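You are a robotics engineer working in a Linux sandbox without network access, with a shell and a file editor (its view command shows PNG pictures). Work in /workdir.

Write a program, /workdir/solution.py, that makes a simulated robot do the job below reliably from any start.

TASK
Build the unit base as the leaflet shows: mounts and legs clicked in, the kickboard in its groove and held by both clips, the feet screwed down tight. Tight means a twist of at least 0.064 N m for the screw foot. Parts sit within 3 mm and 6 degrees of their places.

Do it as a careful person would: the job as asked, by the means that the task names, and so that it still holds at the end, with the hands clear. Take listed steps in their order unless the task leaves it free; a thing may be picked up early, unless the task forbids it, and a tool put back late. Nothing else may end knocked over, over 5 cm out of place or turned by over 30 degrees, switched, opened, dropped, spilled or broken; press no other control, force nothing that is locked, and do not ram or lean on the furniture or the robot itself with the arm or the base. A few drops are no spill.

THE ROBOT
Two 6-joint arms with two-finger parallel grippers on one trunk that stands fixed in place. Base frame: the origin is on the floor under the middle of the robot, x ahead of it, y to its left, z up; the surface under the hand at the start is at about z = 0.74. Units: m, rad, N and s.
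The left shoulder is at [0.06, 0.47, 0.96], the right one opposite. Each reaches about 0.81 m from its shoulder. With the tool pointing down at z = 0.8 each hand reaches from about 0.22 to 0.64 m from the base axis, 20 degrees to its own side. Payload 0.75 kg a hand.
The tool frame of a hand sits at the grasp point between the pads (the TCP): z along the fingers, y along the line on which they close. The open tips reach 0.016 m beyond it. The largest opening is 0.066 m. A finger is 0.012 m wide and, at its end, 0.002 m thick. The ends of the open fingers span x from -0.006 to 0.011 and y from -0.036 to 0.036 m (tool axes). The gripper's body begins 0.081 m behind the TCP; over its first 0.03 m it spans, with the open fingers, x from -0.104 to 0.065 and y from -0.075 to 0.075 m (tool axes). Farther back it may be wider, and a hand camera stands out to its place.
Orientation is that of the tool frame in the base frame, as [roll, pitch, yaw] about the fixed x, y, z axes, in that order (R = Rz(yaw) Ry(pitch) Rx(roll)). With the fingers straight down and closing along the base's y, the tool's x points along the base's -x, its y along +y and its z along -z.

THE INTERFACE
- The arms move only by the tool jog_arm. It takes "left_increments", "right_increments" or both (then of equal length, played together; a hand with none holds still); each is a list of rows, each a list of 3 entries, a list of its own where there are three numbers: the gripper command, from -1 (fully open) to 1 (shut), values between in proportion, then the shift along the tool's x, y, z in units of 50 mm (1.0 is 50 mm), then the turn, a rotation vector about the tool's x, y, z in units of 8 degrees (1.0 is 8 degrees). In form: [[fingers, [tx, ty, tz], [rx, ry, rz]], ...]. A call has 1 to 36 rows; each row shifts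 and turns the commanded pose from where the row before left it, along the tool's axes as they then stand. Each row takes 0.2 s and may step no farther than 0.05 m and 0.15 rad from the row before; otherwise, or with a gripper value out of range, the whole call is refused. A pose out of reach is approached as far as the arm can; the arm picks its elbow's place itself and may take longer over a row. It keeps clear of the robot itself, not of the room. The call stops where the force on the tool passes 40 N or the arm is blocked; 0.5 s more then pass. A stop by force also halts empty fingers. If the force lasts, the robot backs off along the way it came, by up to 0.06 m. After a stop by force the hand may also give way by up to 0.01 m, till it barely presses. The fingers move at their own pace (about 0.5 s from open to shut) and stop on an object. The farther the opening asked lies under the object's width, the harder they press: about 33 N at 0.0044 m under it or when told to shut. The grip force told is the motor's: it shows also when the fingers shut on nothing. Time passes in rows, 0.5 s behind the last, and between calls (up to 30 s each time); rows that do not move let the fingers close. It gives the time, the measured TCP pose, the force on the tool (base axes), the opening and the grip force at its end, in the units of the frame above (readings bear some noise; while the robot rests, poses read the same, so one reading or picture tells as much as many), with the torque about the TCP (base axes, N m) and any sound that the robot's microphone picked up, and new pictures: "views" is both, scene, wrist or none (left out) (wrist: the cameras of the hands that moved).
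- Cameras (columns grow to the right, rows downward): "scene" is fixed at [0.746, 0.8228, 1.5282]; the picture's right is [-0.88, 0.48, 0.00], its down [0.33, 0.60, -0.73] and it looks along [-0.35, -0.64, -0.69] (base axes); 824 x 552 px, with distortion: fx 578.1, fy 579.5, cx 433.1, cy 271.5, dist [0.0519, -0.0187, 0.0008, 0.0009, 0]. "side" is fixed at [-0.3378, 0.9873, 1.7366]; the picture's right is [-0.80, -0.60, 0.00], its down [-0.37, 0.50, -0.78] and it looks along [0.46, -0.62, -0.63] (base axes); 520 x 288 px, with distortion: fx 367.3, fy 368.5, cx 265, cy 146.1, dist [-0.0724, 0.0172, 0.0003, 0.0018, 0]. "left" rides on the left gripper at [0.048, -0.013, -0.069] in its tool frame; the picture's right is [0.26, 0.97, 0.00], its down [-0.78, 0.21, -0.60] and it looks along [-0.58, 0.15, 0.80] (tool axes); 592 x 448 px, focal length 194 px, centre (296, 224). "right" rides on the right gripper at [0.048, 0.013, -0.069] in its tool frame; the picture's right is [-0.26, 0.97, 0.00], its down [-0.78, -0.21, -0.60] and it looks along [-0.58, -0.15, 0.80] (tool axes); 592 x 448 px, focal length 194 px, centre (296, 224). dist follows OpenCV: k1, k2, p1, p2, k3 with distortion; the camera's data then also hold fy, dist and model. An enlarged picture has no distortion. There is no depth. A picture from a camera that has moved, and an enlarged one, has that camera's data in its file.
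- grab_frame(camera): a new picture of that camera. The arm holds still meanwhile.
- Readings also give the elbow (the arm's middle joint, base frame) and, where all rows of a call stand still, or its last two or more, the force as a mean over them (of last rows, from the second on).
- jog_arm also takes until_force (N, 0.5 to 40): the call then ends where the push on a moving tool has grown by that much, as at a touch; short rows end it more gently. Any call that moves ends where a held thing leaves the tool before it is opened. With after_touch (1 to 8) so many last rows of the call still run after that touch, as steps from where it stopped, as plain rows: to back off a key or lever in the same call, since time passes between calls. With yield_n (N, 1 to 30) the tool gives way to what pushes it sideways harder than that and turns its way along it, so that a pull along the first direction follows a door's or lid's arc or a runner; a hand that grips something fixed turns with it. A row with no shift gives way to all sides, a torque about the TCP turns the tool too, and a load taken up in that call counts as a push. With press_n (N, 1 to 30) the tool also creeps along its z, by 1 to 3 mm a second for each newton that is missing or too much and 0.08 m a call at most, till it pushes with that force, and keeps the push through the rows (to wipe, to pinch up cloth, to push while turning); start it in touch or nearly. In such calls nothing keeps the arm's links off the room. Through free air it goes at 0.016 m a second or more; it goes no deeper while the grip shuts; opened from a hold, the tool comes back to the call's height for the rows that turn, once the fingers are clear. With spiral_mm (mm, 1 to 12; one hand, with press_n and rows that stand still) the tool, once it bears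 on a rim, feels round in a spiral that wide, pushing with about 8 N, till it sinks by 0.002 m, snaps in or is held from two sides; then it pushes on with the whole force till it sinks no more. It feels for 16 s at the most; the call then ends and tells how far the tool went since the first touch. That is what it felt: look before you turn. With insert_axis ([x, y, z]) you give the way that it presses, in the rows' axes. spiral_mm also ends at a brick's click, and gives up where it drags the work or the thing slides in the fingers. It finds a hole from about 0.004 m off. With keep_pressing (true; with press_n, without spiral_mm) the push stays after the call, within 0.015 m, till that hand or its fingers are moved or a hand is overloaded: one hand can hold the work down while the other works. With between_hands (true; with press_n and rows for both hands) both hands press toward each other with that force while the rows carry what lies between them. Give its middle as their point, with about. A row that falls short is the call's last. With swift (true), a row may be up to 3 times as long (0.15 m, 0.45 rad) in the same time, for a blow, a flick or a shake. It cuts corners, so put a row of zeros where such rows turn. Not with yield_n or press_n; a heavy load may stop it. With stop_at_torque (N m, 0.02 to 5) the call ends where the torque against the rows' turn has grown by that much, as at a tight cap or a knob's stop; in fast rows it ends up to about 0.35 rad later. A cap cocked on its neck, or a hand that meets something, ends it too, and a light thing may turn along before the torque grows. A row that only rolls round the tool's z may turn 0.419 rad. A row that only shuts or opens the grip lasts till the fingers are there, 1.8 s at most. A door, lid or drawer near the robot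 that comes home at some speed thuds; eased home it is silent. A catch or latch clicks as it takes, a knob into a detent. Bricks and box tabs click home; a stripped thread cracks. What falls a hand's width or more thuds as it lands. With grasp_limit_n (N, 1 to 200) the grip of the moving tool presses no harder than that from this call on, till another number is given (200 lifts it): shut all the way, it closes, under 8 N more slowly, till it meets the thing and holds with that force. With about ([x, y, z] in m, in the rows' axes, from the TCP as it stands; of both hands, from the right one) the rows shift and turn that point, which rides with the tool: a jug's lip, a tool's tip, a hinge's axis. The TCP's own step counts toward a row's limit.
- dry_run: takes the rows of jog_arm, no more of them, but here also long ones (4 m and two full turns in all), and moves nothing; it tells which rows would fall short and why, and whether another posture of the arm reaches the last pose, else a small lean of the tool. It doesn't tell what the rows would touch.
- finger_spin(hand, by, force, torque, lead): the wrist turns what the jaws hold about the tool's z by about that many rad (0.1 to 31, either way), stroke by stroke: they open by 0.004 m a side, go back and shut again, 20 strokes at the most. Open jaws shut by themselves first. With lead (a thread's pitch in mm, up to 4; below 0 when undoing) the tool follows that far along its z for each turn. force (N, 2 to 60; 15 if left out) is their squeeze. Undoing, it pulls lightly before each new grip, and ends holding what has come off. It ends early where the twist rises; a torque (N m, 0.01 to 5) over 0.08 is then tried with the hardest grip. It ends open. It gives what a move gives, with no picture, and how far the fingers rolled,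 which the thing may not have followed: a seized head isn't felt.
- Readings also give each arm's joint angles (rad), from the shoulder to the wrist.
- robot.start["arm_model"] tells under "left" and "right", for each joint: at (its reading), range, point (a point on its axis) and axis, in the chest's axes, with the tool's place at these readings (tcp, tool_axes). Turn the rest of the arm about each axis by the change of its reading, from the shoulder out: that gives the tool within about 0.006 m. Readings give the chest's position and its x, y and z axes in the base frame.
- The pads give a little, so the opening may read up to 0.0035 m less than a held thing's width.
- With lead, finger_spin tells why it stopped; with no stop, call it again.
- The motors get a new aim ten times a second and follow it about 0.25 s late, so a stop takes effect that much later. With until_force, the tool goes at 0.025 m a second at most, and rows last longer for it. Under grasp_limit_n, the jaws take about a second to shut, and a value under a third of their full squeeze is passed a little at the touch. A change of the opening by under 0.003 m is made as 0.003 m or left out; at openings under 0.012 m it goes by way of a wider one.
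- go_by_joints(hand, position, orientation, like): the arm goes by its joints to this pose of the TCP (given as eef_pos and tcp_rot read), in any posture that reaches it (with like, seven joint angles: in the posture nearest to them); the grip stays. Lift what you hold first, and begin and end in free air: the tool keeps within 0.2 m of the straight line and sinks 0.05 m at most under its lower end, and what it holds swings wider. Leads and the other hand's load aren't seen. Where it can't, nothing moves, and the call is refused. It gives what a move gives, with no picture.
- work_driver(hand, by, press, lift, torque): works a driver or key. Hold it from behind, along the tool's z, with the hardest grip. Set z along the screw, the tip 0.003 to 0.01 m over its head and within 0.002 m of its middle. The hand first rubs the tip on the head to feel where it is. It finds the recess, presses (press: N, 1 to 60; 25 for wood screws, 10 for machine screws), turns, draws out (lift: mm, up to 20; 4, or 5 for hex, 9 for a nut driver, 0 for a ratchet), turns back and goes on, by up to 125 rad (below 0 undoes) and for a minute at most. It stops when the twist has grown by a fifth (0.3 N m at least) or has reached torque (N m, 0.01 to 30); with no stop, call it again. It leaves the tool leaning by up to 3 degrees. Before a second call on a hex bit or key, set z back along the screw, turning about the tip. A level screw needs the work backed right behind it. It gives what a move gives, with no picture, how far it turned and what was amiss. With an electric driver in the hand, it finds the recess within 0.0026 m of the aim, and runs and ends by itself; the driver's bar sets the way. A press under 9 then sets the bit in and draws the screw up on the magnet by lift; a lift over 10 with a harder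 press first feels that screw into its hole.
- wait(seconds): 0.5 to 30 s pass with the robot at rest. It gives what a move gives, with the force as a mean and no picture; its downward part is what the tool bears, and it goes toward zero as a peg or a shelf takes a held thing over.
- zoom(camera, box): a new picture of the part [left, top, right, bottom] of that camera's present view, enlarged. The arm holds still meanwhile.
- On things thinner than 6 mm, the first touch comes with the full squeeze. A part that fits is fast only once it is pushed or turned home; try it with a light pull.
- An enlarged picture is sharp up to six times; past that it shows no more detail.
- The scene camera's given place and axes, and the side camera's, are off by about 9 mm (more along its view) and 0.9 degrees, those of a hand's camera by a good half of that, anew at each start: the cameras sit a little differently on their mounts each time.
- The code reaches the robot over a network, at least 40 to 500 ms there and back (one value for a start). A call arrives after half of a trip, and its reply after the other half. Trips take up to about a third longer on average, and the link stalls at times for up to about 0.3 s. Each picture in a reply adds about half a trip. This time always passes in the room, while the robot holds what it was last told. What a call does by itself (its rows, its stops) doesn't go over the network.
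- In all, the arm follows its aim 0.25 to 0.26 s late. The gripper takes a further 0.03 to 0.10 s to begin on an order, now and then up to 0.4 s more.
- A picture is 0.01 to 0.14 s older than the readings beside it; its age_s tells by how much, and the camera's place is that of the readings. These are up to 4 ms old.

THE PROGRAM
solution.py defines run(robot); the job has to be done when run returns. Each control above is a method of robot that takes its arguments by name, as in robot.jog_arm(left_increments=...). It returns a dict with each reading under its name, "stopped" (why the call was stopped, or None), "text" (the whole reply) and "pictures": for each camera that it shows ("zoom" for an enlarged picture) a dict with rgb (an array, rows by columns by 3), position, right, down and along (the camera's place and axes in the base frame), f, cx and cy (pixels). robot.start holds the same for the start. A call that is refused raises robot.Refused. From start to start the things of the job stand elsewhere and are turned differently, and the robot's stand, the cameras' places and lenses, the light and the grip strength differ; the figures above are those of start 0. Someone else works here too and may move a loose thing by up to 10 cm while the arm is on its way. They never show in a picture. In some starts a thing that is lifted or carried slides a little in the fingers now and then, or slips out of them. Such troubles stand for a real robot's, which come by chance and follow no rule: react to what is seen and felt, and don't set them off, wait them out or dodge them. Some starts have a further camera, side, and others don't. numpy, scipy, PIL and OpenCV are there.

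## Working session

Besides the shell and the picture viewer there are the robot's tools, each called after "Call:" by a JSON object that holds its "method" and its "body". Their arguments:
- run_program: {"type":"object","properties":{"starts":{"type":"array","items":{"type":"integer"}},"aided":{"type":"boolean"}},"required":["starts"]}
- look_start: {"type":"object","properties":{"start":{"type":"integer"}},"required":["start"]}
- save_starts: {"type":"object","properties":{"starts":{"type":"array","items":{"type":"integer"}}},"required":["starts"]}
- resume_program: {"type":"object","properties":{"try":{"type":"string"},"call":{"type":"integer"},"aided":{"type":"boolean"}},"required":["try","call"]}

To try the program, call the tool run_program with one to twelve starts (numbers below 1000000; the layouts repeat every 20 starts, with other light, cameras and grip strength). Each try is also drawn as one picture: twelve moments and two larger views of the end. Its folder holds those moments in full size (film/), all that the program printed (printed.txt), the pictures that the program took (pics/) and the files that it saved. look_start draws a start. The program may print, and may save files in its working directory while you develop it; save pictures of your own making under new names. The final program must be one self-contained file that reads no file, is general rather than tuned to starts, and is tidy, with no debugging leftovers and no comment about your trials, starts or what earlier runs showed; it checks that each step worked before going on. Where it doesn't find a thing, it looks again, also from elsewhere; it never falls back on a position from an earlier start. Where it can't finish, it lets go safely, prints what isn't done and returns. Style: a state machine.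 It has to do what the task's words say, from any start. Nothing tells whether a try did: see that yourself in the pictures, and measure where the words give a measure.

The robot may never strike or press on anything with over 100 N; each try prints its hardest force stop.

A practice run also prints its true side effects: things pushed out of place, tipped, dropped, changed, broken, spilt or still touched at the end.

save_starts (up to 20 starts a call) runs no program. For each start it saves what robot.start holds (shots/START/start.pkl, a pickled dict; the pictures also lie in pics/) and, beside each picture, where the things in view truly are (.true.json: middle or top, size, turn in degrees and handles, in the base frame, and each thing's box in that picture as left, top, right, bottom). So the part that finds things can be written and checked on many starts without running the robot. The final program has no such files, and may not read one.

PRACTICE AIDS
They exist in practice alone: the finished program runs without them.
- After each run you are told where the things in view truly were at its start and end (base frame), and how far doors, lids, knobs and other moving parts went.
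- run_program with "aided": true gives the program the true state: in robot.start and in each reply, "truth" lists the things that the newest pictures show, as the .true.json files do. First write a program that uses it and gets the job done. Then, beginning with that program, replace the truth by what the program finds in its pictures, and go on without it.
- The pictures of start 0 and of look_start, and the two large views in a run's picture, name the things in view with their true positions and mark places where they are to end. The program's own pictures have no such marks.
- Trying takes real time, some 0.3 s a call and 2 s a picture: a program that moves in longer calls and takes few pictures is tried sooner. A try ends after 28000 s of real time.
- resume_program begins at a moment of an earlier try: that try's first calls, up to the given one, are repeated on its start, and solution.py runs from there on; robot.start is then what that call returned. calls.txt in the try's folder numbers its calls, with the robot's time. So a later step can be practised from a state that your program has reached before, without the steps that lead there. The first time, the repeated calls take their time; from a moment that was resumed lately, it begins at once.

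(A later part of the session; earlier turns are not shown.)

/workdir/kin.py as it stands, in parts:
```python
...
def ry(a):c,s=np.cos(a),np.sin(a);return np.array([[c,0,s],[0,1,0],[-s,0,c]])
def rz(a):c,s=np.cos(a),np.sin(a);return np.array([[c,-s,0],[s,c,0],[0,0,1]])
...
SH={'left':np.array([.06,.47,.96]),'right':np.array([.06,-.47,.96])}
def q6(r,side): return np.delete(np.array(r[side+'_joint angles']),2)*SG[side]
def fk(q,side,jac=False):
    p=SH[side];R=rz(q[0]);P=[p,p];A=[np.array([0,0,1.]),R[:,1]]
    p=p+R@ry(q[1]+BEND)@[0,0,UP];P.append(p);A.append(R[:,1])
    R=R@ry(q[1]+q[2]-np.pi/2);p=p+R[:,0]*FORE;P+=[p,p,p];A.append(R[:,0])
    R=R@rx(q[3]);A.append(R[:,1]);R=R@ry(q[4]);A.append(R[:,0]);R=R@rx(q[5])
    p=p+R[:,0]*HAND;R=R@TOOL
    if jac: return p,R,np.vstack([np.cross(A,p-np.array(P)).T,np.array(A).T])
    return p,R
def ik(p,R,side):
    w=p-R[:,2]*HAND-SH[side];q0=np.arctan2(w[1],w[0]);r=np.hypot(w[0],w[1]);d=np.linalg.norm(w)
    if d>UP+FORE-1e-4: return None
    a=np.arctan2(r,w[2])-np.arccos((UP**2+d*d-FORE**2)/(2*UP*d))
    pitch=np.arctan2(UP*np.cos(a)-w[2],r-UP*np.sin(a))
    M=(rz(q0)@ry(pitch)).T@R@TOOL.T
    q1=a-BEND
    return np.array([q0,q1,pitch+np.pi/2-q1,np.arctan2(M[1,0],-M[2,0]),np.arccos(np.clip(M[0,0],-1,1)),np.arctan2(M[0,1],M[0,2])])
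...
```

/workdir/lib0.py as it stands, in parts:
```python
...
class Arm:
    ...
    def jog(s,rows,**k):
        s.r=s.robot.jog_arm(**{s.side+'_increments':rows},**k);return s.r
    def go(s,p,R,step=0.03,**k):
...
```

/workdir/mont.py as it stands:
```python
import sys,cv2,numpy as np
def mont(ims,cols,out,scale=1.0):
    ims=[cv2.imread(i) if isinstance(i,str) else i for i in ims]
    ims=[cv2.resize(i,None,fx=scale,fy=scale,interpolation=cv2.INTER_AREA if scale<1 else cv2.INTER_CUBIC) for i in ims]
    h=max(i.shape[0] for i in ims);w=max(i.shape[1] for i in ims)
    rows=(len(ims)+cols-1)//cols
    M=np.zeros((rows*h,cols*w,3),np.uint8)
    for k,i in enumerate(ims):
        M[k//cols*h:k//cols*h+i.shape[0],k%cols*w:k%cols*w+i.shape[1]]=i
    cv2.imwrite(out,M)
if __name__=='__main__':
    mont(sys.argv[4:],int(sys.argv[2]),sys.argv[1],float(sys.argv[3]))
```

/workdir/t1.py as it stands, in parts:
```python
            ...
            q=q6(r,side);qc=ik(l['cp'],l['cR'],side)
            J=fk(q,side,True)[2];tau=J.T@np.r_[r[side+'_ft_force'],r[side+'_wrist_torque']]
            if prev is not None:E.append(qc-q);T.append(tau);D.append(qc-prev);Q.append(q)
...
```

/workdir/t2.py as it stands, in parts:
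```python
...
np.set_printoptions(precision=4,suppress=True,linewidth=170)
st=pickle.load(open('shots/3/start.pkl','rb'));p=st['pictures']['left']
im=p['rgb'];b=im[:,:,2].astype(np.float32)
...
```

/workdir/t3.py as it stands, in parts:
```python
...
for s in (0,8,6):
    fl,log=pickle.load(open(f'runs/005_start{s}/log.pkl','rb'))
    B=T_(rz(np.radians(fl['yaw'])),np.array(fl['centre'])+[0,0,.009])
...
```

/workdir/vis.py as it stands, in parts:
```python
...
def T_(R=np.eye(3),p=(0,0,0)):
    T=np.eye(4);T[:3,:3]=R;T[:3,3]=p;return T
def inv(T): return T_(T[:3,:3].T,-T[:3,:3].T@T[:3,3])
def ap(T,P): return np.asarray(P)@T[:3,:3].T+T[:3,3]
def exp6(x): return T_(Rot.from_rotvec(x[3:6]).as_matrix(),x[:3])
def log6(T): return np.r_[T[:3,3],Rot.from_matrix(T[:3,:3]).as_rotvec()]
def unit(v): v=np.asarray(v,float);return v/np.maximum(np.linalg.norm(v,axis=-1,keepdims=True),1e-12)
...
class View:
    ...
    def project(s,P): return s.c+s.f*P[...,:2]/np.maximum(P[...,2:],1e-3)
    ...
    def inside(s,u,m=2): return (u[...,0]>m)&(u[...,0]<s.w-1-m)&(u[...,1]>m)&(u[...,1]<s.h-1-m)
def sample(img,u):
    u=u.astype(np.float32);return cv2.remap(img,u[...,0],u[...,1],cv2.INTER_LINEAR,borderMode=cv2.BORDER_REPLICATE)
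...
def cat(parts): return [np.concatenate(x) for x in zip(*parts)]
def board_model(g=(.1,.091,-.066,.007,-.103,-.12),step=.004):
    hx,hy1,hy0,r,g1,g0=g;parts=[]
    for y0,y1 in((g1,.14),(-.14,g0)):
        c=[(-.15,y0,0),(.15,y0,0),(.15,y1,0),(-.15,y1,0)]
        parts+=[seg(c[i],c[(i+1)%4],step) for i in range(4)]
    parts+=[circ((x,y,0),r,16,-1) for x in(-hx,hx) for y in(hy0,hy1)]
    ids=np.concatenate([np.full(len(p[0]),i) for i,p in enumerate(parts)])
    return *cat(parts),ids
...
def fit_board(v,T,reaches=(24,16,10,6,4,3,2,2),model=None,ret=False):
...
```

```bash
cd /workdir; cat > t4.py <<'E'
import pickle,mont
from vis import *
np.set_printoptions(precision=4,suppress=True,linewidth=170)
out=pickle.load(open('fits.pkl','rb'))
g=np.array((.1,.091,-.066,.007,-.103,-.12));P0,D,ids=board_model(g)
def dP(k):
    d=np.zeros_like(P0)
    if k==0:d[ids>=8,0]=np.sign(P0[ids>=8,0])
    if k==1:d[(ids==9)|(ids==11),1]=1
    if k==2:d[(ids==8)|(ids==10),1]=1
    if k==3:d[ids>=8]=np.c_[-D[:,1],D[:,0],D[:,2]][ids>=8]
    if k==4:d[ids==0,1]=1
    if k==5:d[ids==6,1]=1
    return d
x=np.zeros(8);A=[r for k in out for r in out[k]]
for r in A:r['b']=0
for it in range(6):
    H=np.zeros((8,8));b=np.zeros(8)
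    for r in A:
        f,c=r['v'];i=r['i'];PP=(P0+sum(x[k]*dP(k) for k in range(6)))[i['idx']];n=i['n']
        pr=lambda T,P:((c+x[7]+(f+x[6])*ap(T,P)[:,:2]/ap(T,P)[:,2:])*n).sum(1)
        T=r['T']
        for k in range(2):
            u=pr(T,PP);res=(i['tgt']*n).sum(1)-u-r['b'];w=1/(1+(res/(1 if it<2 else .3))**2)
            J=np.stack([(pr(T@exp6(e),PP)-u)/1e-6 for e in np.eye(6)*1e-6]+[np.ones(len(u))],1)
            d=np.linalg.solve(J.T@(J*w[:,None]),J.T@(w*res));T=T@exp6(d);r['b']+=d[6]
        r['T']=T;u=pr(T,PP);res=(i['tgt']*n).sum(1)-u-r['b']
        G=np.stack([(pr(T,PP+1e-6*dP(k)[i['idx']])-u)/1e-6 for k in range(6)]+[(ap(T,PP)[:,:2]/ap(T,PP)[:,2:]*n).sum(1),n.sum(1)],1)
        G=G-J@np.linalg.solve(J.T@(J*w[:,None]),J.T@(G*w[:,None]));H+=G.T@(G*w[:,None]);b+=G.T@(w*res)
    x+=np.linalg.solve(H,b)
print(g+x[:6],x[6:],np.median([r['b'] for r in A]))
E
python3 t4.py
```

```text
[ 0.1001  0.0902 -0.068   0.0075 -0.1034 -0.1209] [0.0504 0.0177] 0.18275830066958637
```

```bash
cd /workdir; sed -i 's/g=(.1,.091,-.066,.007,-.103,-.12)/g=(.1,.09,-.068,.0075,-.1033,-.1208)/' vis.py; python3 t3.py >/dev/null; cat > t5.py <<'E'
import pickle
from vis import *
from scipy.optimize import least_squares
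np.set_printoptions(precision=2,suppress=True,linewidth=170)
out=pickle.load(open('fits.pkl','rb'))
def grav(q,side):
    p,R,J=fk(q,side,True)
    # unit-mass moments of the hand about each joint
    c=p-R[:,2]*.1
    Jc=J[:3]+np.cross(J[3:].T,c-p).T
    return -Jc[2]
for (s,side),res in out.items():
    Q=[];X=[];S=[];prev=None
    for r in res:
        rr=r['l']['r'];M=T_(Rot.from_euler('xyz',rr[side+'_tcp_rot']).as_matrix(),rr[side+'_eef_pos'])
        q=q6(rr,side);Q.append(q);X.append(log6(inv(M)@r['C']));S.append(np.sign(q-prev) if prev is not None else q*0);prev=q
    X0=exp6(np.median(X,0));G=np.array([grav(q,side) for q in Q]);S=np.array(S)
    def f(x,mode,raw=False):
        o=[]
        for r,q,g,sg in zip(res,Q,G,S):
            d=x[:6]+(x[15:21]*g if mode>0 else 0)+(x[21:27]*sg if mode>1 else 0)+(x[27:33]*np.tanh(g/.01) if mode>2 else 0)
            p0,R0=fk(q,side);p,R=fk(q+d,side)
            M=T_(R,p)@inv(T_(R0,p0))@r['C']@inv(X0)
            Mt=r['B']@exp6(np.r_[x[12:14],0,0,0,x[14]])@inv(r['T'])@inv(X0@exp6(x[6:12]))
            o.append(np.r_[(Mt[:3,3]-M[:3,3])*1e3,np.degrees(Rot.from_matrix(Mt[:3,:3]@M[:3,:3].T).as_rotvec())*3])
        o=np.array(o)
        if raw:return o/[1,1,1,3,3,3]
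        return np.r_[o.ravel(),x[:6]/.05,x[6:9]/.006,x[9:12]/.01,x[12:14]/.0005,x[14]/.005,x[15:21]/.3,x[21:33]/.05]
    print(s,side)
    for mode in (0,1,2,3):
        x=least_squares(f,np.zeros(33),args=(mode,),loss='soft_l1').x
        print('  res',1.48*np.median(abs(f(x,mode,True)),0),*(() if mode<3 else ('\n  off',x[:6]*57.3,'cam',x[6:9]*1e3,x[9:12]*57.3,'\n  g',x[15:21]*57.3,'dir',x[21:27]*57.3,'gs',x[27:33]*57.3)))
E
python3 t5.py
```

```text
0 left
  res [0.26 0.32 0.33 0.09 0.07 0.08]
  res [0.3  0.3  0.35 0.09 0.06 0.07]
  res [0.3  0.28 0.3  0.08 0.06 0.07]
  res [0.31 0.26 0.31 0.08 0.07 0.07] 
  off [-0.71 -0.37  0.13  0.97 -0.48 -4.91] cam [-2.25 -3.44  1.95] [-0.17 -0.05 -0.15] 
  g [-0.    0.86 -1.25  0.17  4.42 -0.  ] dir [-0.   -0.02 -0.03 -0.02 -0.01  0.01] gs [ 0.   -0.37  0.13  0.49 -0.06  0.  ]
0 right
  res [0.35 0.22 0.24 0.07 0.04 0.04]
  res [0.35 0.22 0.23 0.08 0.05 0.04]
  res [0.25 0.18 0.27 0.07 0.04 0.05]
  res [0.25 0.19 0.26 0.07 0.04 0.05] 
  off [-0.68  0.03 -0.19  1.45  1.33 -4.9 ] cam [ 1.    0.2  -2.89] [-0.15  0.21  0.02] 
  g [-0.   -0.17  0.11 -0.02 -1.56 -0.  ] dir [ 0.01  0.01  0.01 -0.01 -0.    0.  ] gs [ 0.    0.03 -0.19 -0.05  0.05  0.  ]
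8 left
  res [0.17 0.42 0.29 0.05 0.07 0.02]
  res [0.42 0.35 0.34 0.1  0.07 0.02]
  res [0.43 0.4  0.38 0.1  0.07 0.03]
  res [0.36 0.39 0.39 0.12 0.09 0.03] 
  off [-0.6   1.01 -0.75  3.54  2.34 -1.83] cam [-6.57 -4.58  8.46] [-0.02  0.17  0.07] 
  g [-0.   -1.91  1.98 -0.23 -3.74 -0.  ] dir [-0.02  0.04  0.05  0.    0.01 -0.01] gs [ 0.    1.01 -0.75 -0.65 -0.03  0.  ]
8 right
  res [0.43 0.44 0.57 0.09 0.09 0.05]
  res [0.4  0.42 0.53 0.07 0.08 0.05]
  res [0.42 0.45 0.47 0.07 0.07 0.04]
  res [0.41 0.44 0.47 0.08 0.08 0.04] 
  off [-0.87 -0.17  0.31  4.2  -1.67 -1.62] cam [-4.75 -5.38 -6.24] [0.13 0.16 0.09] 
  g [-0.   -0.02 -0.8   0.35  1.42  0.  ] dir [ 0.01  0.01 -0.01  0.03 -0.   -0.01] gs [ 0.   -0.17  0.31  1.04 -0.04  0.  ]
6 left
  res [0.38 0.16 0.24 0.04 0.04 0.03]
  res [0.26 0.19 0.18 0.05 0.05 0.03]
  res [0.34 0.16 0.17 0.05 0.05 0.03]
  res [0.33 0.17 0.18 0.05 0.05 0.03] 
  off [ 0.81 -0.38  0.49 -2.37 -0.15 -1.19] cam [ 1.23  0.63 10.18] [-0.23 -0.17 -0.2 ] 
  g [-0.    0.72 -1.9   0.04  1.03  0.  ] dir [ 0.01 -0.   -0.01 -0.   -0.01 -0.  ] gs [ 0.   -0.38  0.49  0.11 -0.01  0.  ]
6 right
  res [0.16 0.19 0.15 0.04 0.04 0.03]
  res [0.12 0.17 0.13 0.04 0.05 0.03]
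  res [0.19 0.18 0.1  0.04 0.05 0.04]
  res [0.15 0.17 0.1  0.05 0.04 0.04] 
  off [-0.72 -0.38  0.31  1.65  0.23  0.53] cam [ 1.44 -0.15  4.02] [-0.34  0.04  0.04] 
  g [ 0.    0.68 -0.57  0.23 -0.23 -0.  ] dir [ 0.02 -0.01 -0.01  0.   -0.01 -0.  ] gs [-0.   -0.38  0.31  0.64  0.02  0.  ]
```

```bash
cd /workdir
cat > t6.py <<'E'
import pickle,mont
from vis import *
from scipy.optimize import least_squares
np.set_printoptions(precision=2,suppress=True,linewidth=170)
out=pickle.load(open('fits.pkl','rb'));HE={}
for (s,side),res in out.items():
    Q=[];X=[];Ms=[]
    for r in res:
        rr=r['l']['r'];M=T_(Rot.from_euler('xyz',rr[side+'_tcp_rot']).as_matrix(),rr[side+'_eef_pos'])
        Q.append(q6(rr,side));X.append(log6(inv(M)@r['C']))
    X0=exp6(np.median(X,0));print(side,X0[:3,3]*1e3,np.std(X,0)*1e3,np.median(X,0)[3:]*1e2)
    def f(x):
        o=[]
        for r,q in zip(res,Q):
            p0,R0=fk(q,side);p,R=fk(q+x[:6],side)
            M=T_(R,p)@inv(T_(R0,p0))@r['C']@inv(X0)
            Mt=r['B']@exp6(np.r_[x[12:14],0,0,0,x[14]])@inv(r['T'])@inv(X0@exp6(x[6:12]))
            o.append(np.r_[(Mt[:3,3]-M[:3,3])*1e3,np.degrees(Rot.from_matrix(Mt[:3,:3]@M[:3,:3].T).as_rotvec())*3])
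        return np.r_[np.ravel(o)/.3,x[:6]/.05,x[6:9]/.006,x[9:12]/.005,x[12:14]/.0005,x[14]/.005]
    x=least_squares(f,np.zeros(15),loss='soft_l1').x;HE[s,side]=X0@exp6(x[6:12])
pickle.dump(HE,open('he.pkl','wb'))
xs=np.arange(-.04,.045,.0005);ys=np.arange(-.005,.05,.0005);zs=[.019,.017,.0155,.014,.01,.005,0,-.01,-.02,-.03,-.04,-.05,-.06,-.07]
G=np.stack(np.meshgrid(zs,ys,xs,indexing='ij'),-1)[...,::-1];free=np.zeros(G.shape[:3]);ims=[]
for s in(0,8,6):
    fl,log=pickle.load(open(f'runs/005_start{s}/log.pkl','rb'))
    for l in log:
        if l['tag'][:4] not in('fing','roll'):continue
        v=View(l['pic']);w=l['r'][l['side']+'_width'];X=inv(HE[s,l['side']])
        m=(v.rgb.max(2)>110).astype(np.float32)
        for sg in(1,-1):
            Q=ap(X,(G+[0,w/2,0])*[1,sg,1]);u=v.project(Q)
            free+=(sample(m,u.reshape(-1,len(xs),2)).reshape(free.shape)>.5)&v.inside(u)&(Q[...,2]>.005)
        if l['tag']=='fingz' and w>.06:
            im=l['pic']['rgb'][:,:,::-1].copy()
            for sg in(1,-1):
                for x in(-.006,0,.006):
                    for z in(.016,0):
                        u=v.project(ap(X,[x,sg*w/2,z]));cv2.circle(im,tuple(np.round(u).astype(int)),2,(0,0,255) if z else (0,255,0),-1)
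            ims.append(im)
mont.mont(ims,3,'v/a.jpg',.7)
for k,z in enumerate(zs):
    j,i=np.nonzero(free[k]<2);print(z,(xs[i].min()*1e3,xs[i].max()*1e3,ys[j].min()*1e3,ys[j].max()*1e3) if len(i) else None)
mont.mont([cv2.cvtColor(cv2.putText(((free[k]<2)*200).astype(np.uint8),str(zs[k]),(2,100),0,.4,255),cv2.COLOR_GRAY2BGR) for k in range(len(zs))],7,'v/b.png',1.2)
E
python3 t6.py | sed 's/np.float64//g' | cut -c1-150 && python3 mont.py v/c.jpg 1 1 v/a.jpg v/b.png
```

```text
left [ 47.56 -12.88 -68.57] [0.27 0.31 0.16 0.72 0.77 0.57] [-54.41 -41.85 126.53]
right [ 47.61  12.06 -69.24] [0.45 0.3  0.17 1.15 0.75 0.65] [-44.8  -58.33 175.96]
left [ 47.81 -12.27 -68.65] [0.37 0.15 0.14 0.9  0.81 0.64] [-54.32 -41.77 126.45]
right [ 47.36  12.96 -69.25] [0.31 0.35 0.12 0.78 0.98 0.55] [-44.94 -58.26 175.96]
left [ 47.47 -12.3  -68.51] [0.36 0.23 0.16 0.93 1.2  0.97] [-54.51 -41.88 126.42]
right [ 47.11  12.68 -69.11] [0.29 0.58 0.19 1.46 0.79 0.67] [-44.8  -58.33 175.78]
0.019 ((-40.0), (1.500000000000036), (2.4999999999999933), (49.49999999999995))
0.017 ((-40.0), (4.500000000000039), (1.4999999999999944), (49.49999999999995))
0.0155 ((-40.0), (7.000000000000041), (0.9999999999999948), (49.49999999999995))
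0.014 ((-40.0), (7.500000000000042), (0.4999999999999952), (49.49999999999995))
0.01 ((-40.0), (9.000000000000043), (0.9999999999999948), (49.49999999999995))
0.005 ((-40.0), (10.500000000000044), (0.9999999999999948), (49.49999999999995))
0 ((-40.0), (12.000000000000046), (1.4999999999999944), (46.99999999999996))
-0.01 ((-40.0), (15.000000000000048), (2.4999999999999933), (48.49999999999996))
-0.02 ((-40.0), (17.50000000000005), (2.9999999999999933), (49.49999999999995))
-0.03 ((-40.0), (20.500000000000053), (3.499999999999994), (49.49999999999995))
-0.04 ((-40.0), (44.50000000000007), (3.9999999999999925), (49.49999999999995))
-0.05 ((-40.0), (44.50000000000007), (3.499999999999994), (49.49999999999995))
-0.06 ((-40.0), (44.50000000000007), (-3.5000000000000013), (49.49999999999995))
-0.07 ((-40.0), (44.50000000000007), (-5.0), (49.49999999999995))
```

View /workdir/v/c.jpg

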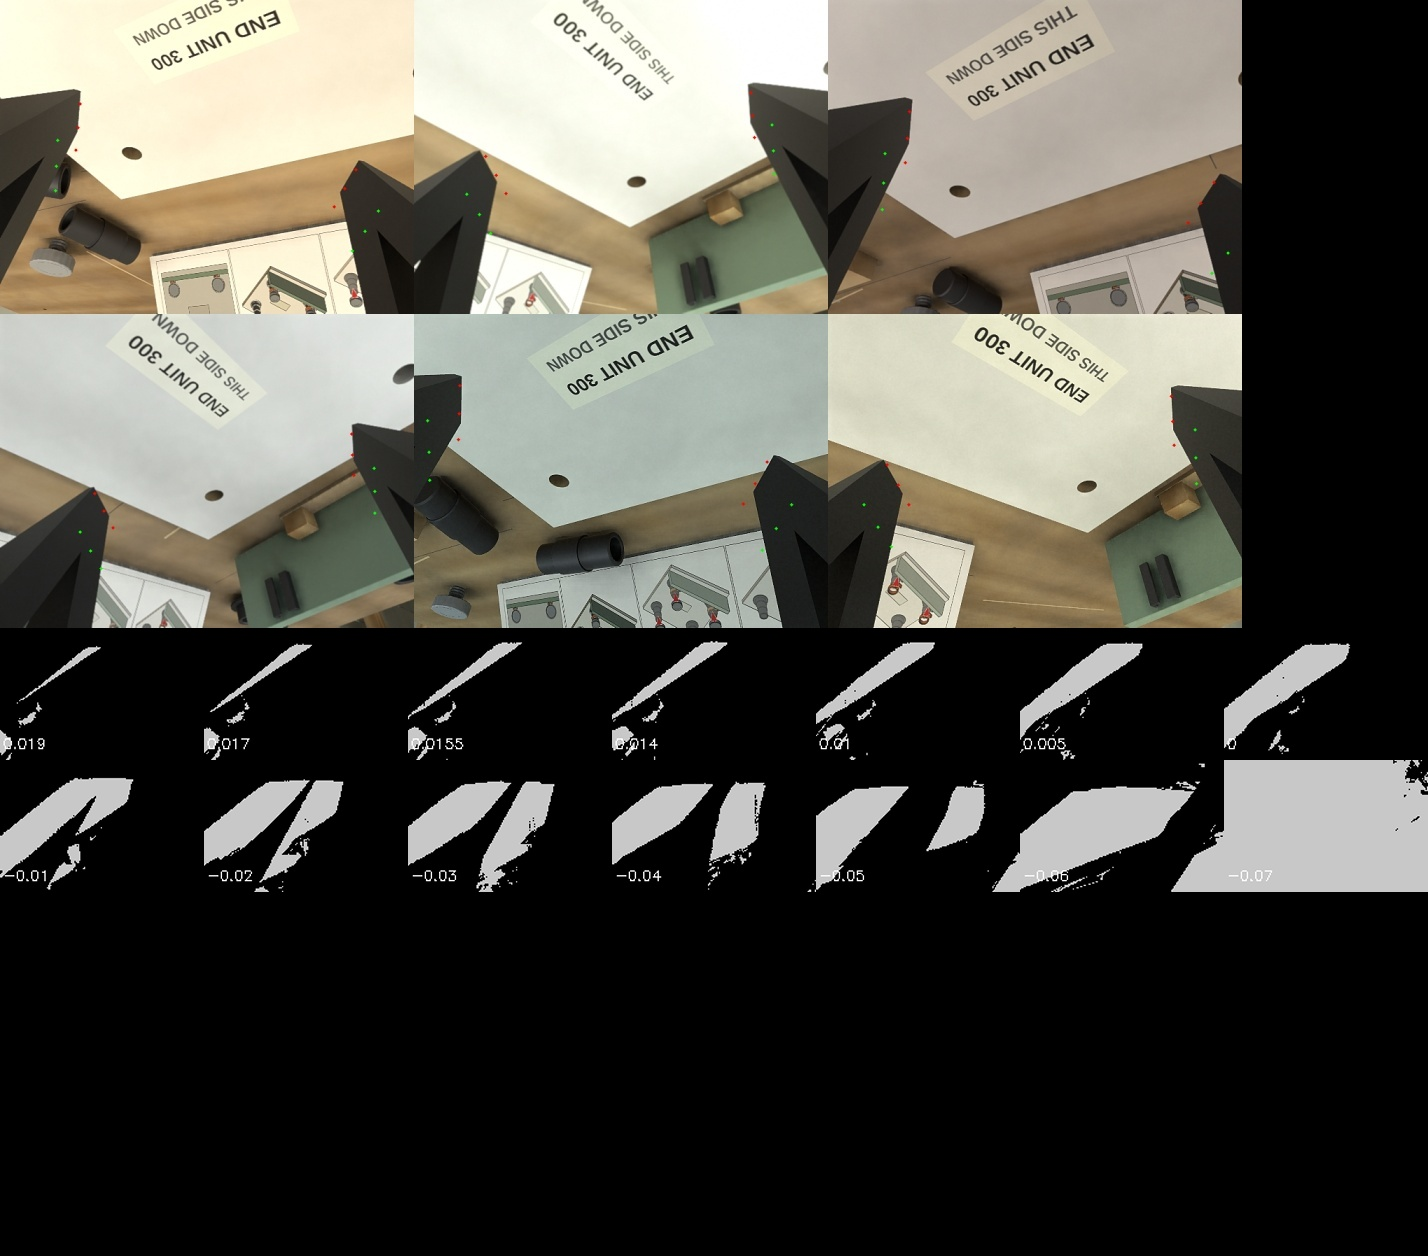

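```bash
cd /workdir
cat > ex.py <<'E'
import pickle,os,json
from vis import *
np.set_printoptions(precision=2,suppress=True,linewidth=170)
FR=np.array([3.5,8,5,4,1.5,5])*1e-3
def nominal_eye(side):
    s=-1 if side=='left' else 1
    al=unit([-.577,-s*.1527,.8023]);ri=unit([-s*.256,.9667,0]);return T_(Rot.from_matrix(np.c_[ri,np.cross(al,ri),al]).as_matrix(),[.0475,s*.0126,-.0689])
def FK(q,side): p,R=fk(q,side);return T_(R,p)
def down(yaw=0.,lean=0.,roll=0.): return rz(yaw)@ry(-lean)@np.diag([-1.,1,-1])@rz(roll)
class Arm:
    def __init__(s,robot,side):
        s.robot=robot;s.side=side;s.r=robot.start;s.grip=-1;s.off=np.zeros(6);s.eye=nominal_eye(side)
        s.cmd=s.raw();s.dirs=np.zeros(6);s.sag=np.zeros(6)
    def g(s,k): return s.r[s.side+'_'+k]
    def raw(s): return T_(Rot.from_euler('xyz',s.g('tcp_rot')).as_matrix(),s.g('eef_pos'))
    def q(s):
        q=q6(s.r,s.side);p,R,J=fk(q,s.side,True);M=s.raw()
        e=np.r_[M[:3,3]-p,Rot.from_matrix(M[:3,:3]@R.T).as_rotvec()];W=np.diag([1,1,1,.3,.3,.3])
        J=W@J;return q+np.linalg.solve(J.T@J+.01*np.eye(6),J.T@W@e)
    def pose(s): return FK(s.q()+s.off,s.side)
    def head(s,p): return np.arctan2(p[1]-SH[s.side][1],p[0]-SH[s.side][0])
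    def rows(s,T,step=.03,turn=.14):
        p0,R0=s.cmd[:3,3],s.cmd[:3,:3];d=T[:3,3]-p0;rv=Rot.from_matrix(R0.T@T[:3,:3]).as_rotvec()
        n=int(max(1,np.ceil(np.linalg.norm(d)/step),np.ceil(np.linalg.norm(rv)/turn)))
        return [[s.grip,list((R0@Rot.from_rotvec(rv*k/n).as_matrix()).T@d/n/.05),list(rv/n/np.radians(8))] for k in range(n)]
    def jog(s,rows,**k):
        s.r=s.robot.jog_arm(**{s.side+'_increments':rows},**k);return s.r
    def still(s,n=1,**k): return s.jog([[s.grip,[0,0,0],[0,0,0]]]*n,**k)
    def send(s,T,step=.03,**k):
        rows=s.rows(T,step)
        for i in range(0,len(rows),36): s.jog(rows[i:i+36],**k)
        s.cmd=T
    def qc(s): return ik(s.cmd[:3,3],s.cmd[:3,:3],s.side)
    def go(s,T,tol=None,step=.03,tries=6,verbose=False,**k):
        qd=ik(T[:3,3],T[:3,:3],s.side)-s.off
        for i in range(tries):
            q=s.q();e=qd-q;act=abs(e)>np.array([.5,.5,.7,2,1.5,2])*1e-3
            qc=s.qc();new=np.where(act,qd+s.sag+FR*np.sign(e),qc)
            s.send(FK(new,s.side),step,**k);q2=s.q();mv=q2-q
            lag=new-q2
            s.sag=np.where(act,lag-FR*np.sign(e),np.clip(s.sag,lag-FR,lag+FR))
            E=log6(inv(T)@s.pose())
            if verbose:print('   it',i,'E',E[:3]*1e3,E[3:]*57.3,'eq',(qd-q2)*1e3,'lag',lag*1e3)
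            if tol is None or s.r['stopped'] or (np.linalg.norm(E[:3])<tol and np.linalg.norm(E[3:])<tol*12):break
        return E
    def pic(s,P=None,half=None):
        if P is None:p=s.robot.grab_frame(camera=s.side)['pictures'][s.side]
        else:
            Q=ap(inv(s.pose()@s.eye),P);u=np.array([296,224])+194.5*Q[:2]/Q[2];w=float(np.clip(194.5*half/Q[2],50,290));h=w*448/592
            u=np.clip(u,[w,h],[592-w,448-h]);p=s.robot.zoom(camera=s.side,box=[u[0]-w,u[1]-h,u[0]+w,u[1]+h])['pictures']['zoom']
        p=dict(p);p['C']=s.pose()@s.eye;p['T']=s.pose();p['w']=s.g('width');p['side']=s.side;return p
    def show(s,t=''):
        T=s.pose();print(t,s.side,'p',T[:3,3]*1e3,'z',T[:3,2].round(3),'lag',(s.cmd[:3,3]-s.raw()[:3,3])*1e3,'F',s.g('ft_force'),'w',s.g('width'),s.g('finger_force'),s.r['stopped'])
    def extra(s):
        return [l for l in s.r['text'].split('\n') if not l.startswith(('left_','right_','chest','time_s','left joints','right joints'))]
def solve_calib(arms,obs,B):
    names=list(arms);x=np.zeros(27)
    from scipy.optimize import least_squares
    def f(x):
        o=[]
        for side,q,T in obs:
            k=12*names.index(side)
            E=log6(inv(FK(q+x[k:k+6],side)@nominal_eye(side)@exp6(x[k+6:k+12]))@B@exp6([x[24],x[25],0,0,0,x[26]])@inv(T))
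            o.append(E/([.0004]*3+[.0015]*3))
        return np.r_[np.ravel(o),x[:24]/([.015,.015,.015,.05,.05,.05]+[.006]*3+[.005]*3+[.015,.015,.015,.05,.05,.05]+[.006]*3+[.005]*3)]
    r=least_squares(f,x,loss='soft_l1');x=r.x
    for i,n in enumerate(names):arms[n].off=x[12*i:12*i+6];arms[n].eye=nominal_eye(n)@exp6(x[12*i+6:12*i+12])
    return B@exp6([x[24],x[25],0,0,0,x[26]]),r.fun[:6*len(obs)].std()
def calibrate(robot,arms,B):
    obs=[];rng=np.random.default_rng(1)
    for side,sg in(('left',1),('right',-1)):
        a=arms[side];o=arms['right' if sg>0 else 'left'];o.go(T_(down(),[0.33,-sg*0.47,1.0]));n=0
        while n<10:
            p=B[:3,3]+[rng.uniform(-.17,.08),rng.uniform(-.13,.13),rng.uniform(.12,.25)]
            R=down(a.head(p),rng.uniform(-.4,.6),rng.uniform(-1.3,1.3));q=ik(p,R,side)
            if q is None or q[2]<.55 or not .4<q[4]<2.1:continue
            if unit(B[:3,3]-p-R@[.048,0,-.069])@R@[-.3,0,.95]<.88:continue
            a.go(T_(R,p));a.still();pc=a.pic();v=View(pc);n+=1
            T,c=max((fit_board(v,exp6([0,0,0,dx,dy,0])@inv(pc['C'])@B) for dx,dy in[(0,0),(.06,0),(-.06,0),(0,.06),(0,-.06)]),key=lambda o:o[1])
            if c>120:obs.append((side,a.q(),T))
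            if n in(3,10):B,sd=solve_calib(arms,obs,B)
    print('calib',len(obs),sd,B[:3,3]*1e3,[a.off*57.3 for a in arms.values()])
    arms['right'].go(T_(down(),[0.33,-0.47,1.0]))
    return B
def save(arms,name,**k): pickle.dump(({n:{f:getattr(a,f) for f in('off','eye','cmd','sag','grip')} for n,a in arms.items()},k),open(f'/workdir/st/{name}.pkl','wb'))
def load(robot,name):
    d,k=pickle.load(open(f'/workdir/st/{name}.pkl','rb'));arms={n:Arm(robot,n) for n in d}
    for n in d:arms[n].__dict__.update(d[n])
    return arms,k
E
mkdir -p st; cat > solution.py <<'E'
import sys; sys.path.insert(0,'/workdir')
from ex import *
def run(robot):
    fl=[t for t in robot.start['truth'] if t['name']=='unit floor'][0]
    B=T_(rz(np.radians(fl['yaw'])),np.array(fl['centre'])+[0,0,.009])
    arms={s:Arm(robot,s) for s in('left','right')};L,R=arms.values()
    B=calibrate(robot,arms,B);save(arms,'c0',B=B)
    robot.wait(seconds=0.5)
    pics={}
    def views(a,name,P,half,poses):
        P=np.array(P)
        for k,(dist,lean,roll,zmin) in enumerate(poses):
            Rt=down(a.head(P),lean,roll);p=P-Rt[:,2]*dist;p[2]=max(p[2],zmin)
            T=a.pose();T[2,3]=max(T[2,3],.9);a.go(T);a.go(T_(Rt,[p[0],p[1],.9]))
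            a.go(T_(Rt,p),tol=.0005,verbose=k<1 and name in('mount','leg'));pics[name,k]=a.pic(P,half)
    views(L,'mount',[.365,.593,.757],.05,[(.05,0,0,.8),(.05,-.5,1.2,.8),(.05,-.5,-1.2,.8),(.08,.4,0,.8)])
    views(L,'clip',[.386,.453,.748],.05,[(.05,0,0,.79),(.05,-.5,1.2,.79),(.05,-.5,-1.2,.79),(.08,.4,0,.79)])
    views(R,'leg',[.467,-.109,.758],.07,[(.06,0,0,.8),(.05,-.3,1.2,.81),(.05,-.3,-1.2,.81),(.08,.4,0,.86)])
    views(R,'legup',[.366,-.128,.79],.07,[(.07,0,0,.8),(.05,.6,0,.85)])
    views(R,'foot',[.519,-.376,.76],.05,[(.05,0,0,.8),(.05,.7,0,.81),(.05,.3,1.2,.81)])
    pickle.dump(pics,open('pics.pkl','wb'))
E
```

```text
(no output)
```

Call:
{"method": "run_program", "body": {"starts": [0], "aided": true}}

```text
start 0: the program crashed; ended at 163 s after 144 calls; force stops 0; side effects: none; picture: runs/006_start0/film.png
truly, at the start (base frame, m): unit floor middle [0.391, 0.105, 0.749], turned -90.0 degrees; kickboard middle [0.398, 0.316, 0.789], turned 178.0 degrees; kickboard clip middle [0.386, 0.453, 0.748], turned -15.0 degrees; kickboard clip middle [0.259, 0.396, 0.748], turned 172.0 degrees; leg mount middle [0.365, 0.593, 0.757], turned 29.0 degrees; unit leg middle [0.261, -0.11, 0.758], turned -125.0 degrees; screw foot middle [0.609, -0.205, 0.758], turned 141.0 degrees; leg mount middle [0.478, 0.414, 0.764], turned -92.0 degrees; unit leg middle [0.366, -0.128, 0.782], turned -105.0 degrees; screw foot middle [0.519, -0.376, 0.758], turned 63.0 degrees; leg mount middle [0.567, 0.496, 0.764], turned -92.0 degrees; unit leg middle [0.467, -0.109, 0.758], turned -126.0 degrees; screw foot middle [0.301, -0.334, 0.758], turned -62.0 degrees; leg mount middle [0.564, 0.41, 0.764], turned -92.0 degrees; unit leg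 middle [0.586, -0.113, 0.758], turned 15.0 degrees; screw foot middle [0.294, -0.255, 0.758], turned -175.0 degrees
truly, at the end (base frame, m): unit floor middle [0.391, 0.105, 0.749], turned -90.0 degrees; kickboard middle [0.398, 0.316, 0.789], turned 178.0 degrees; kickboard clip middle [0.386, 0.453, 0.748], turned -15.0 degrees; kickboard clip middle [0.259, 0.396, 0.748], turned 172.0 degrees; leg mount middle [0.365, 0.593, 0.757], turned 29.0 degrees; unit leg middle [0.261, -0.11, 0.758], turned -125.0 degrees; screw foot middle [0.609, -0.205, 0.758], turned 141.0 degrees; leg mount middle [0.478, 0.414, 0.764], turned -92.0 degrees; unit leg middle [0.366, -0.128, 0.782], turned -105.0 degrees; screw foot middle [0.519, -0.376, 0.758], turned 63.0 degrees; leg mount middle [0.567, 0.496, 0.764], turned -92.0 degrees; unit leg middle [0.467, -0.109, 0.758], turned -126.0 degrees; screw foot middle [0.301, -0.334, 0.758], turned -62.0 degrees; leg mount middle [0.564, 0.41, 0.764], turned -92.0 degrees; unit leg middle [0.586, -0.113, 0.758], turned 15.0 degrees; screw foot middle [0.294, -0.255, 0.758], turned -175.0 degrees
.44 -0.71 -0.12] eq [ 4.98 -5.57 23.78 11.75 -5.8  -1.79] lag [  7.18  -8.5    9.91  37.5   -5.76 -25.73]
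   it 1 E [ 0.5  -0.4   1.91] [ 0.2  -0.04  0.01] eq [-0.93 -3.69 -3.58  5.53  8.03 -5.39] lag [  6.25 -28.19   6.33  43.03   2.27 -29.33]
   it 2 E [ 1.56 -0.01  1.2 ] [0.17 0.12 0.06] eq [-1.72 -0.64 -5.11  4.45  3.64 -6.21] lag [ -2.47 -28.83  -8.78  47.48   8.91 -35.54]
   it 3 E [ 0.55  1.49 -0.78] [-0.24  0.03  0.17] eq [-1.97  3.19 -1.39 -6.5  -2.24 -0.06] lag [ -4.44 -25.64 -10.16  40.99   6.67 -35.59]
   it 4 E [-0.29 -0.46 -0.92] [-0.07 -0.19 -0.4 ] eq [ 2.21  3.34 -0.92 -2.04  0.87 10.67] lag [ -2.23  -6.3  -11.09  30.94   4.54 -24.87]
   it 5 E [-0.72 -1.49 -0.43] [ 0.2  -0.06 -0.22] eq [ 2.35 -0.03  2.24  5.49 -1.17  2.  ] lag [  7.12  -6.32  -8.85  36.44   2.5  -22.87]
   it 0 E [-0.74  0.19 -2.85] [-0.26 -0.29 -0.32] eq [ 1.31  5.08  0.28 -4.79 -0.31  8.44] lag [  6.03  -2.4   22.27   4.05 -16.29  -9.57]
   it 1 E [-0.63 -0.65  0.23] [ 0.03 -0.28 -0.36] eq [ 1.03  1.08 -2.92  0.51  6.81  7.21] lag [ 7.05 -1.31 19.07 -3.43 -9.18  7.64]
   it 2 E [ 2.18 -1.64  2.93] [0.37 0.55 0.09] eq [ 0.62 -3.21 -4.25  6.93 -2.18 -3.22] lag [  7.67  -4.52   8.03   2.98 -11.36   4.41]
   it 3 E [-0.03 -0.39  0.93] [0.01 0.12 0.2 ] eq [ 0.68 -3.08  2.64  0.11 -1.6  -2.79] lag [  8.35 -23.6   10.66   4.67 -15.96  -8.38]
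   it 4 E [-0.64  0.12  0.67] [ 0.01 -0.07 -0.31] eq [-0.31 -2.5   2.43  0.25  1.33  5.02] lag [  8.04 -26.1   23.09   4.82 -14.63  -3.36]
   it 5 E [0.53 0.21 2.26] [-0.    0.11  0.09] eq [-0.36 -2.61 -2.97 -0.06  3.72 -1.98] lag [  8.   -28.71  20.12   4.5  -12.24   4.65]
Traceback (most recent call last):
  File "solution.py", line 18, in run
    views(R,'leg',[.467,-.109,.758],.07,[(.06,0,0,.8),(.05,-.3,1.2,.81),(.05,-.3,-1.2,.81),(.08,.4,0,.86)])
    ~~~~~^^^^^^^^^^^^^^^^^^^^^^^^^^^^^^^^^^^^^^^^^^^^^^^^^^^^^^^^^^^^^^^^^^^^^^^^^^^^^^^^^^^^^^^^^^^^^^^^^^
  File "solution.py", line 14, in views
    T=a.pose();T[2,3]=max(T[2,3],.9);a.go(T);a.go(T_(Rt,[p[0],p[1],.9]))
                                             ~~~~^^^^^^^^^^^^^^^^^^^^^^^
  File "/workdir/ex.py", line 35, in go
    qd=ik(T[:3,3],T[:3,:3],s.side)-s.off
       ~~~~~~~~~~~~~~~~~~~~~~~~~~~^~~~~~
TypeError: unsupported operand type(s) for -: 'NoneType' and 'float'
```

```bash
cd /workdir; grep -h calib runs/006_start0/printed.txt; grep -n wait runs/006_start0/calls.txt; cat > solution.py <<'E'
import sys; sys.path.insert(0,'/workdir')
from ex import *
def run(robot):
    a=Arm(robot,'right')
    print(robot.dry_run(right_increments=[[-1,[0,0,0],[0,0,0]]])['text'])
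    print(robot.dry_run(right_increments=[[-1,[-4,0,0],[0,0,0]],[-1,[-4,0,0],[0,0,0]]])['text'])
    T=T_(down(.5,.2),[.48,-.2,.87])
    a.r=robot.go_by_joints(hand='right',position=list(T[:3,3]),orientation=list(Rot.from_matrix(T[:3,:3]).as_euler('xyz')));a.cmd=T
    print(a.extra(),a.r['time_s'],(a.qc()-a.q())*1e3)
    for k in range(3):a.still();print('still',(a.qc()-a.q())*1e3,(a.qc()-q6(a.r,'right'))*1e3,a.g('eef_pos'))
    q0=a.qc();H=[]
    for c in [4,8,12,16,20,24,20,16,12,8,4,0,-4,-8,-12,-8,-4,0,4,8,12]:
        a.send(FK(q0+c*1e-3,'right'));print(c,(a.q()-q0)*1e3,(q6(a.r,'right')-q0)*1e3)
    for k in range(2):a.r=robot.wait(seconds=5);print('wait',(a.q()-q0)*1e3)
E
```

```text
calib 20 0.5766878947039195 [390.77 102.97 758.  ] [array([-0.88,  0.02, -0.26,  0.99, -0.7 , -4.99]), array([-0.82, -0.3 ,  0.08,  1.45,  1.13, -4.91])]
64:64 79.1 s wait
```

Call:
{"method": "run_program", "body": {"starts": [0]}}

```text
start 0: the program ran to its end; ended at 31 s after 29 calls; force stops 0; side effects: none; picture: runs/007_start0/film.png
truly, at the start (base frame, m): unit floor middle [0.391, 0.105, 0.749], turned -90.0 degrees; kickboard middle [0.398, 0.316, 0.789], turned 178.0 degrees; kickboard clip middle [0.386, 0.453, 0.748], turned -15.0 degrees; kickboard clip middle [0.259, 0.396, 0.748], turned 172.0 degrees; leg mount middle [0.365, 0.593, 0.757], turned 29.0 degrees; unit leg middle [0.261, -0.11, 0.758], turned -125.0 degrees; screw foot middle [0.609, -0.205, 0.758], turned 141.0 degrees; leg mount middle [0.478, 0.414, 0.764], turned -92.0 degrees; unit leg middle [0.366, -0.128, 0.782], turned -105.0 degrees; screw foot middle [0.519, -0.376, 0.758], turned 63.0 degrees; leg mount middle [0.567, 0.496, 0.764], turned -92.0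 degrees; unit leg middle [0.467, -0.109, 0.758], turned -126.0 degrees; screw foot middle [0.301, -0.334, 0.758], turned -62.0 degrees; leg mount middle [0.564, 0.41, 0.764], turned -92.0 degrees; unit leg middle [0.586, -0.113, 0.758], turned 15.0 degrees; screw foot middle [0.294, -0.255, 0.758], turned -175.0 degrees
truly, at the end (base frame, m): unit floor middle [0.391, 0.105, 0.749], turned -90.0 degrees; kickboard middle [0.398, 0.316, 0.789], turned 178.0 degrees; kickboard clip middle [0.386, 0.453, 0.748], turned -15.0 degrees; kickboard clip middle [0.259, 0.396, 0.748], turned 172.0 degrees; leg mount middle [0.365, 0.593, 0.757], turned 29.0 degrees; unit leg middle [0.261, -0.11, 0.758], turned -125.0 degrees; screw foot middle [0.609, -0.205, 0.758], turned 141.0 degrees; leg mount middle [0.478, 0.414, 0.764], turned -92.0 degrees; unit leg middle [0.366, -0.128, 0.782], turned -105.0 degrees; screw foot middle [0.519, -0.376, 0.758], turned 63.0 degrees; leg mount middle [0.567, 0.496, 0.764], turned -92.0 degrees; unit leg middle [0.467, -0.109, 0.758], turned -126.0 degrees; screw foot middle [0.301, -0.334, 0.758], turned -62.0 degrees; leg mount middle [0.564, 0.41, 0.764], turned -92.0 degrees; unit leg middle [0.586, -0.113, 0.758], turned 15.0 degrees; screw foot middle [0.294, -0.255, 0.758], turned -175.0 degrees
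every row is in reach
right hand would fall short: row 2 (row 2: the arm is stretched; short by 0.189 m and 0.0 rad; no clear posture reaches the last pose from here)
[] 1.6 [ -5.07  -5.28 -21.47  -1.92  -0.4   -4.66]
still [ -4.89  -5.94 -20.58  -1.83   0.67  -4.54] [ -5.51  -4.76 -21.33  -2.46   0.35  -5.13] [0.4725, -0.2017, 0.8608]
still [ -5.37  -5.41 -20.48  -0.63   1.62  -6.5 ] [ -5.51  -4.76 -20.33  -2.46   0.35  -5.13] [0.4726, -0.2015, 0.8611]
still [ -5.16  -5.74 -19.94  -0.63   1.51  -6.32] [ -5.51  -4.76 -20.33  -2.46   0.35  -5.13] [0.4728, -0.2015, 0.8611]
4 [ 4.79 12.15 19.06  4.81  7.79  2.68] [ 5.51 11.76 18.33  5.46  8.65  3.13]
8 [ 4.89 14.29 16.64  4.92  9.98  4.49] [ 5.51 13.76 16.33  5.46 10.65  3.13]
12 [ 6.47 20.3  16.34  7.75 10.97  2.65] [ 7.51 18.76 16.33  7.46 11.65  3.13]
16 [ 8.76 23.57 19.3  17.22 13.18 14.88] [ 8.51 24.76 18.33 17.46 13.65 13.13]
20 [13.76 26.34 23.51 17.41 17.92 14.93] [14.51 25.76 23.33 17.46 17.65 13.13]
24 [15.48 31.23 26.88 23.97 25.26 14.92] [15.51 31.76 27.33 24.46 25.65 13.13]
20 [15.61 31.55 27.2  24.08 25.87 14.99] [15.51 31.76 27.33 24.46 27.65 13.13]
16 [15.36 31.17 27.12 19.92 21.71 13.36] [15.51 31.76 27.33 19.46 23.65 13.13]
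12 [15.67 31.71 25.98 13.36 15.89 14.43] [15.51 31.76 25.33 12.46 17.65 13.13]
8 [13.82 31.23 25.03 11.7   8.44 13.41] [14.51 31.76 25.33 12.46 10.65 11.13]
4 [11.73 31.44 21.45  2.73  4.21 11.95] [12.51 31.76 21.33  2.46  4.65 11.13]
0 [ 6.1  30.68 11.09  1.79  6.65  4.93] [ 5.51 31.76 11.33  2.46  8.65  5.13]
-4 [ 1.64 26.64 10.77 -1.35 -3.18  2.27] [ 1.51 25.76 11.33 -1.54 -2.35  1.13]
-8 [ -0.56  26.61   2.95 -10.53  -1.55   0.66] [  0.51  25.76   2.33 -10.54  -0.35  -0.87]
-12 [ -4.08  21.29   0.96 -13.84  -7.33  -4.67] [ -3.49  20.76   0.33 -13.54  -7.35  -5.87]
-8 [ -4.51  20.62   1.65 -13.02  -9.32  -5.48] [ -3.49  20.76   0.33 -13.54  -9.35  -5.87]
-4 [ -3.45  21.47   0.75 -14.24  -3.08  -0.01] [ -3.49  20.76   0.33 -13.54  -2.35  -1.87]
0 [-4.08 21.12  2.07 -1.56  1.04 -1.4 ] [-3.49 20.76  2.33 -1.54  1.65 -1.87]
4 [-3.32 20.87  4.11  4.8   3.89 -1.54] [-3.49 20.76  4.33  5.46  4.65 -1.87]
8 [ 1.26 21.03  8.64  6.75  5.97  1.82] [ 1.51 20.76  9.33  5.46  6.65  1.13]
12 [ 5.85 21.89 15.72  9.11  8.68  5.22] [ 7.51 20.76 16.33  7.46  8.65  6.13]
wait [ 7.37 22.32 17.85  9.79 10.44  6.24]
wait [ 8.25 23.21 19.01  9.94 10.46  6.97]
```

```bash
cd /workdir; cat runs/007_start0/printed.txt | head -14
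```

```text
every row is in reach
right hand would fall short: row 2 (row 2: the arm is stretched; short by 0.189 m and 0.0 rad; no clear posture reaches the last pose from here)
[] 1.6 [ -5.07  -5.28 -21.47  -1.92  -0.4   -4.66]
still [ -4.89  -5.94 -20.58  -1.83   0.67  -4.54] [ -5.51  -4.76 -21.33  -2.46   0.35  -5.13] [0.4725, -0.2017, 0.8608]
still [ -5.37  -5.41 -20.48  -0.63   1.62  -6.5 ] [ -5.51  -4.76 -20.33  -2.46   0.35  -5.13] [0.4726, -0.2015, 0.8611]
still [ -5.16  -5.74 -19.94  -0.63   1.51  -6.32] [ -5.51  -4.76 -20.33  -2.46   0.35  -5.13] [0.4728, -0.2015, 0.8611]
4 [ 4.79 12.15 19.06  4.81  7.79  2.68] [ 5.51 11.76 18.33  5.46  8.65  3.13]
8 [ 4.89 14.29 16.64  4.92  9.98  4.49] [ 5.51 13.76 16.33  5.46 10.65  3.13]
12 [ 6.47 20.3  16.34  7.75 10.97  2.65] [ 7.51 18.76 16.33  7.46 11.65  3.13]
16 [ 8.76 23.57 19.3  17.22 13.18 14.88] [ 8.51 24.76 18.33 17.46 13.65 13.13]
20 [13.76 26.34 23.51 17.41 17.92 14.93] [14.51 25.76 23.33 17.46 17.65 13.13]
24 [15.48 31.23 26.88 23.97 25.26 14.92] [15.51 31.76 27.33 24.46 25.65 13.13]
20 [15.61 31.55 27.2  24.08 25.87 14.99] [15.51 31.76 27.33 24.46 27.65 13.13]
16 [15.36 31.17 27.12 19.92 21.71 13.36] [15.51 31.76 27.33 19.46 23.65 13.13]
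```

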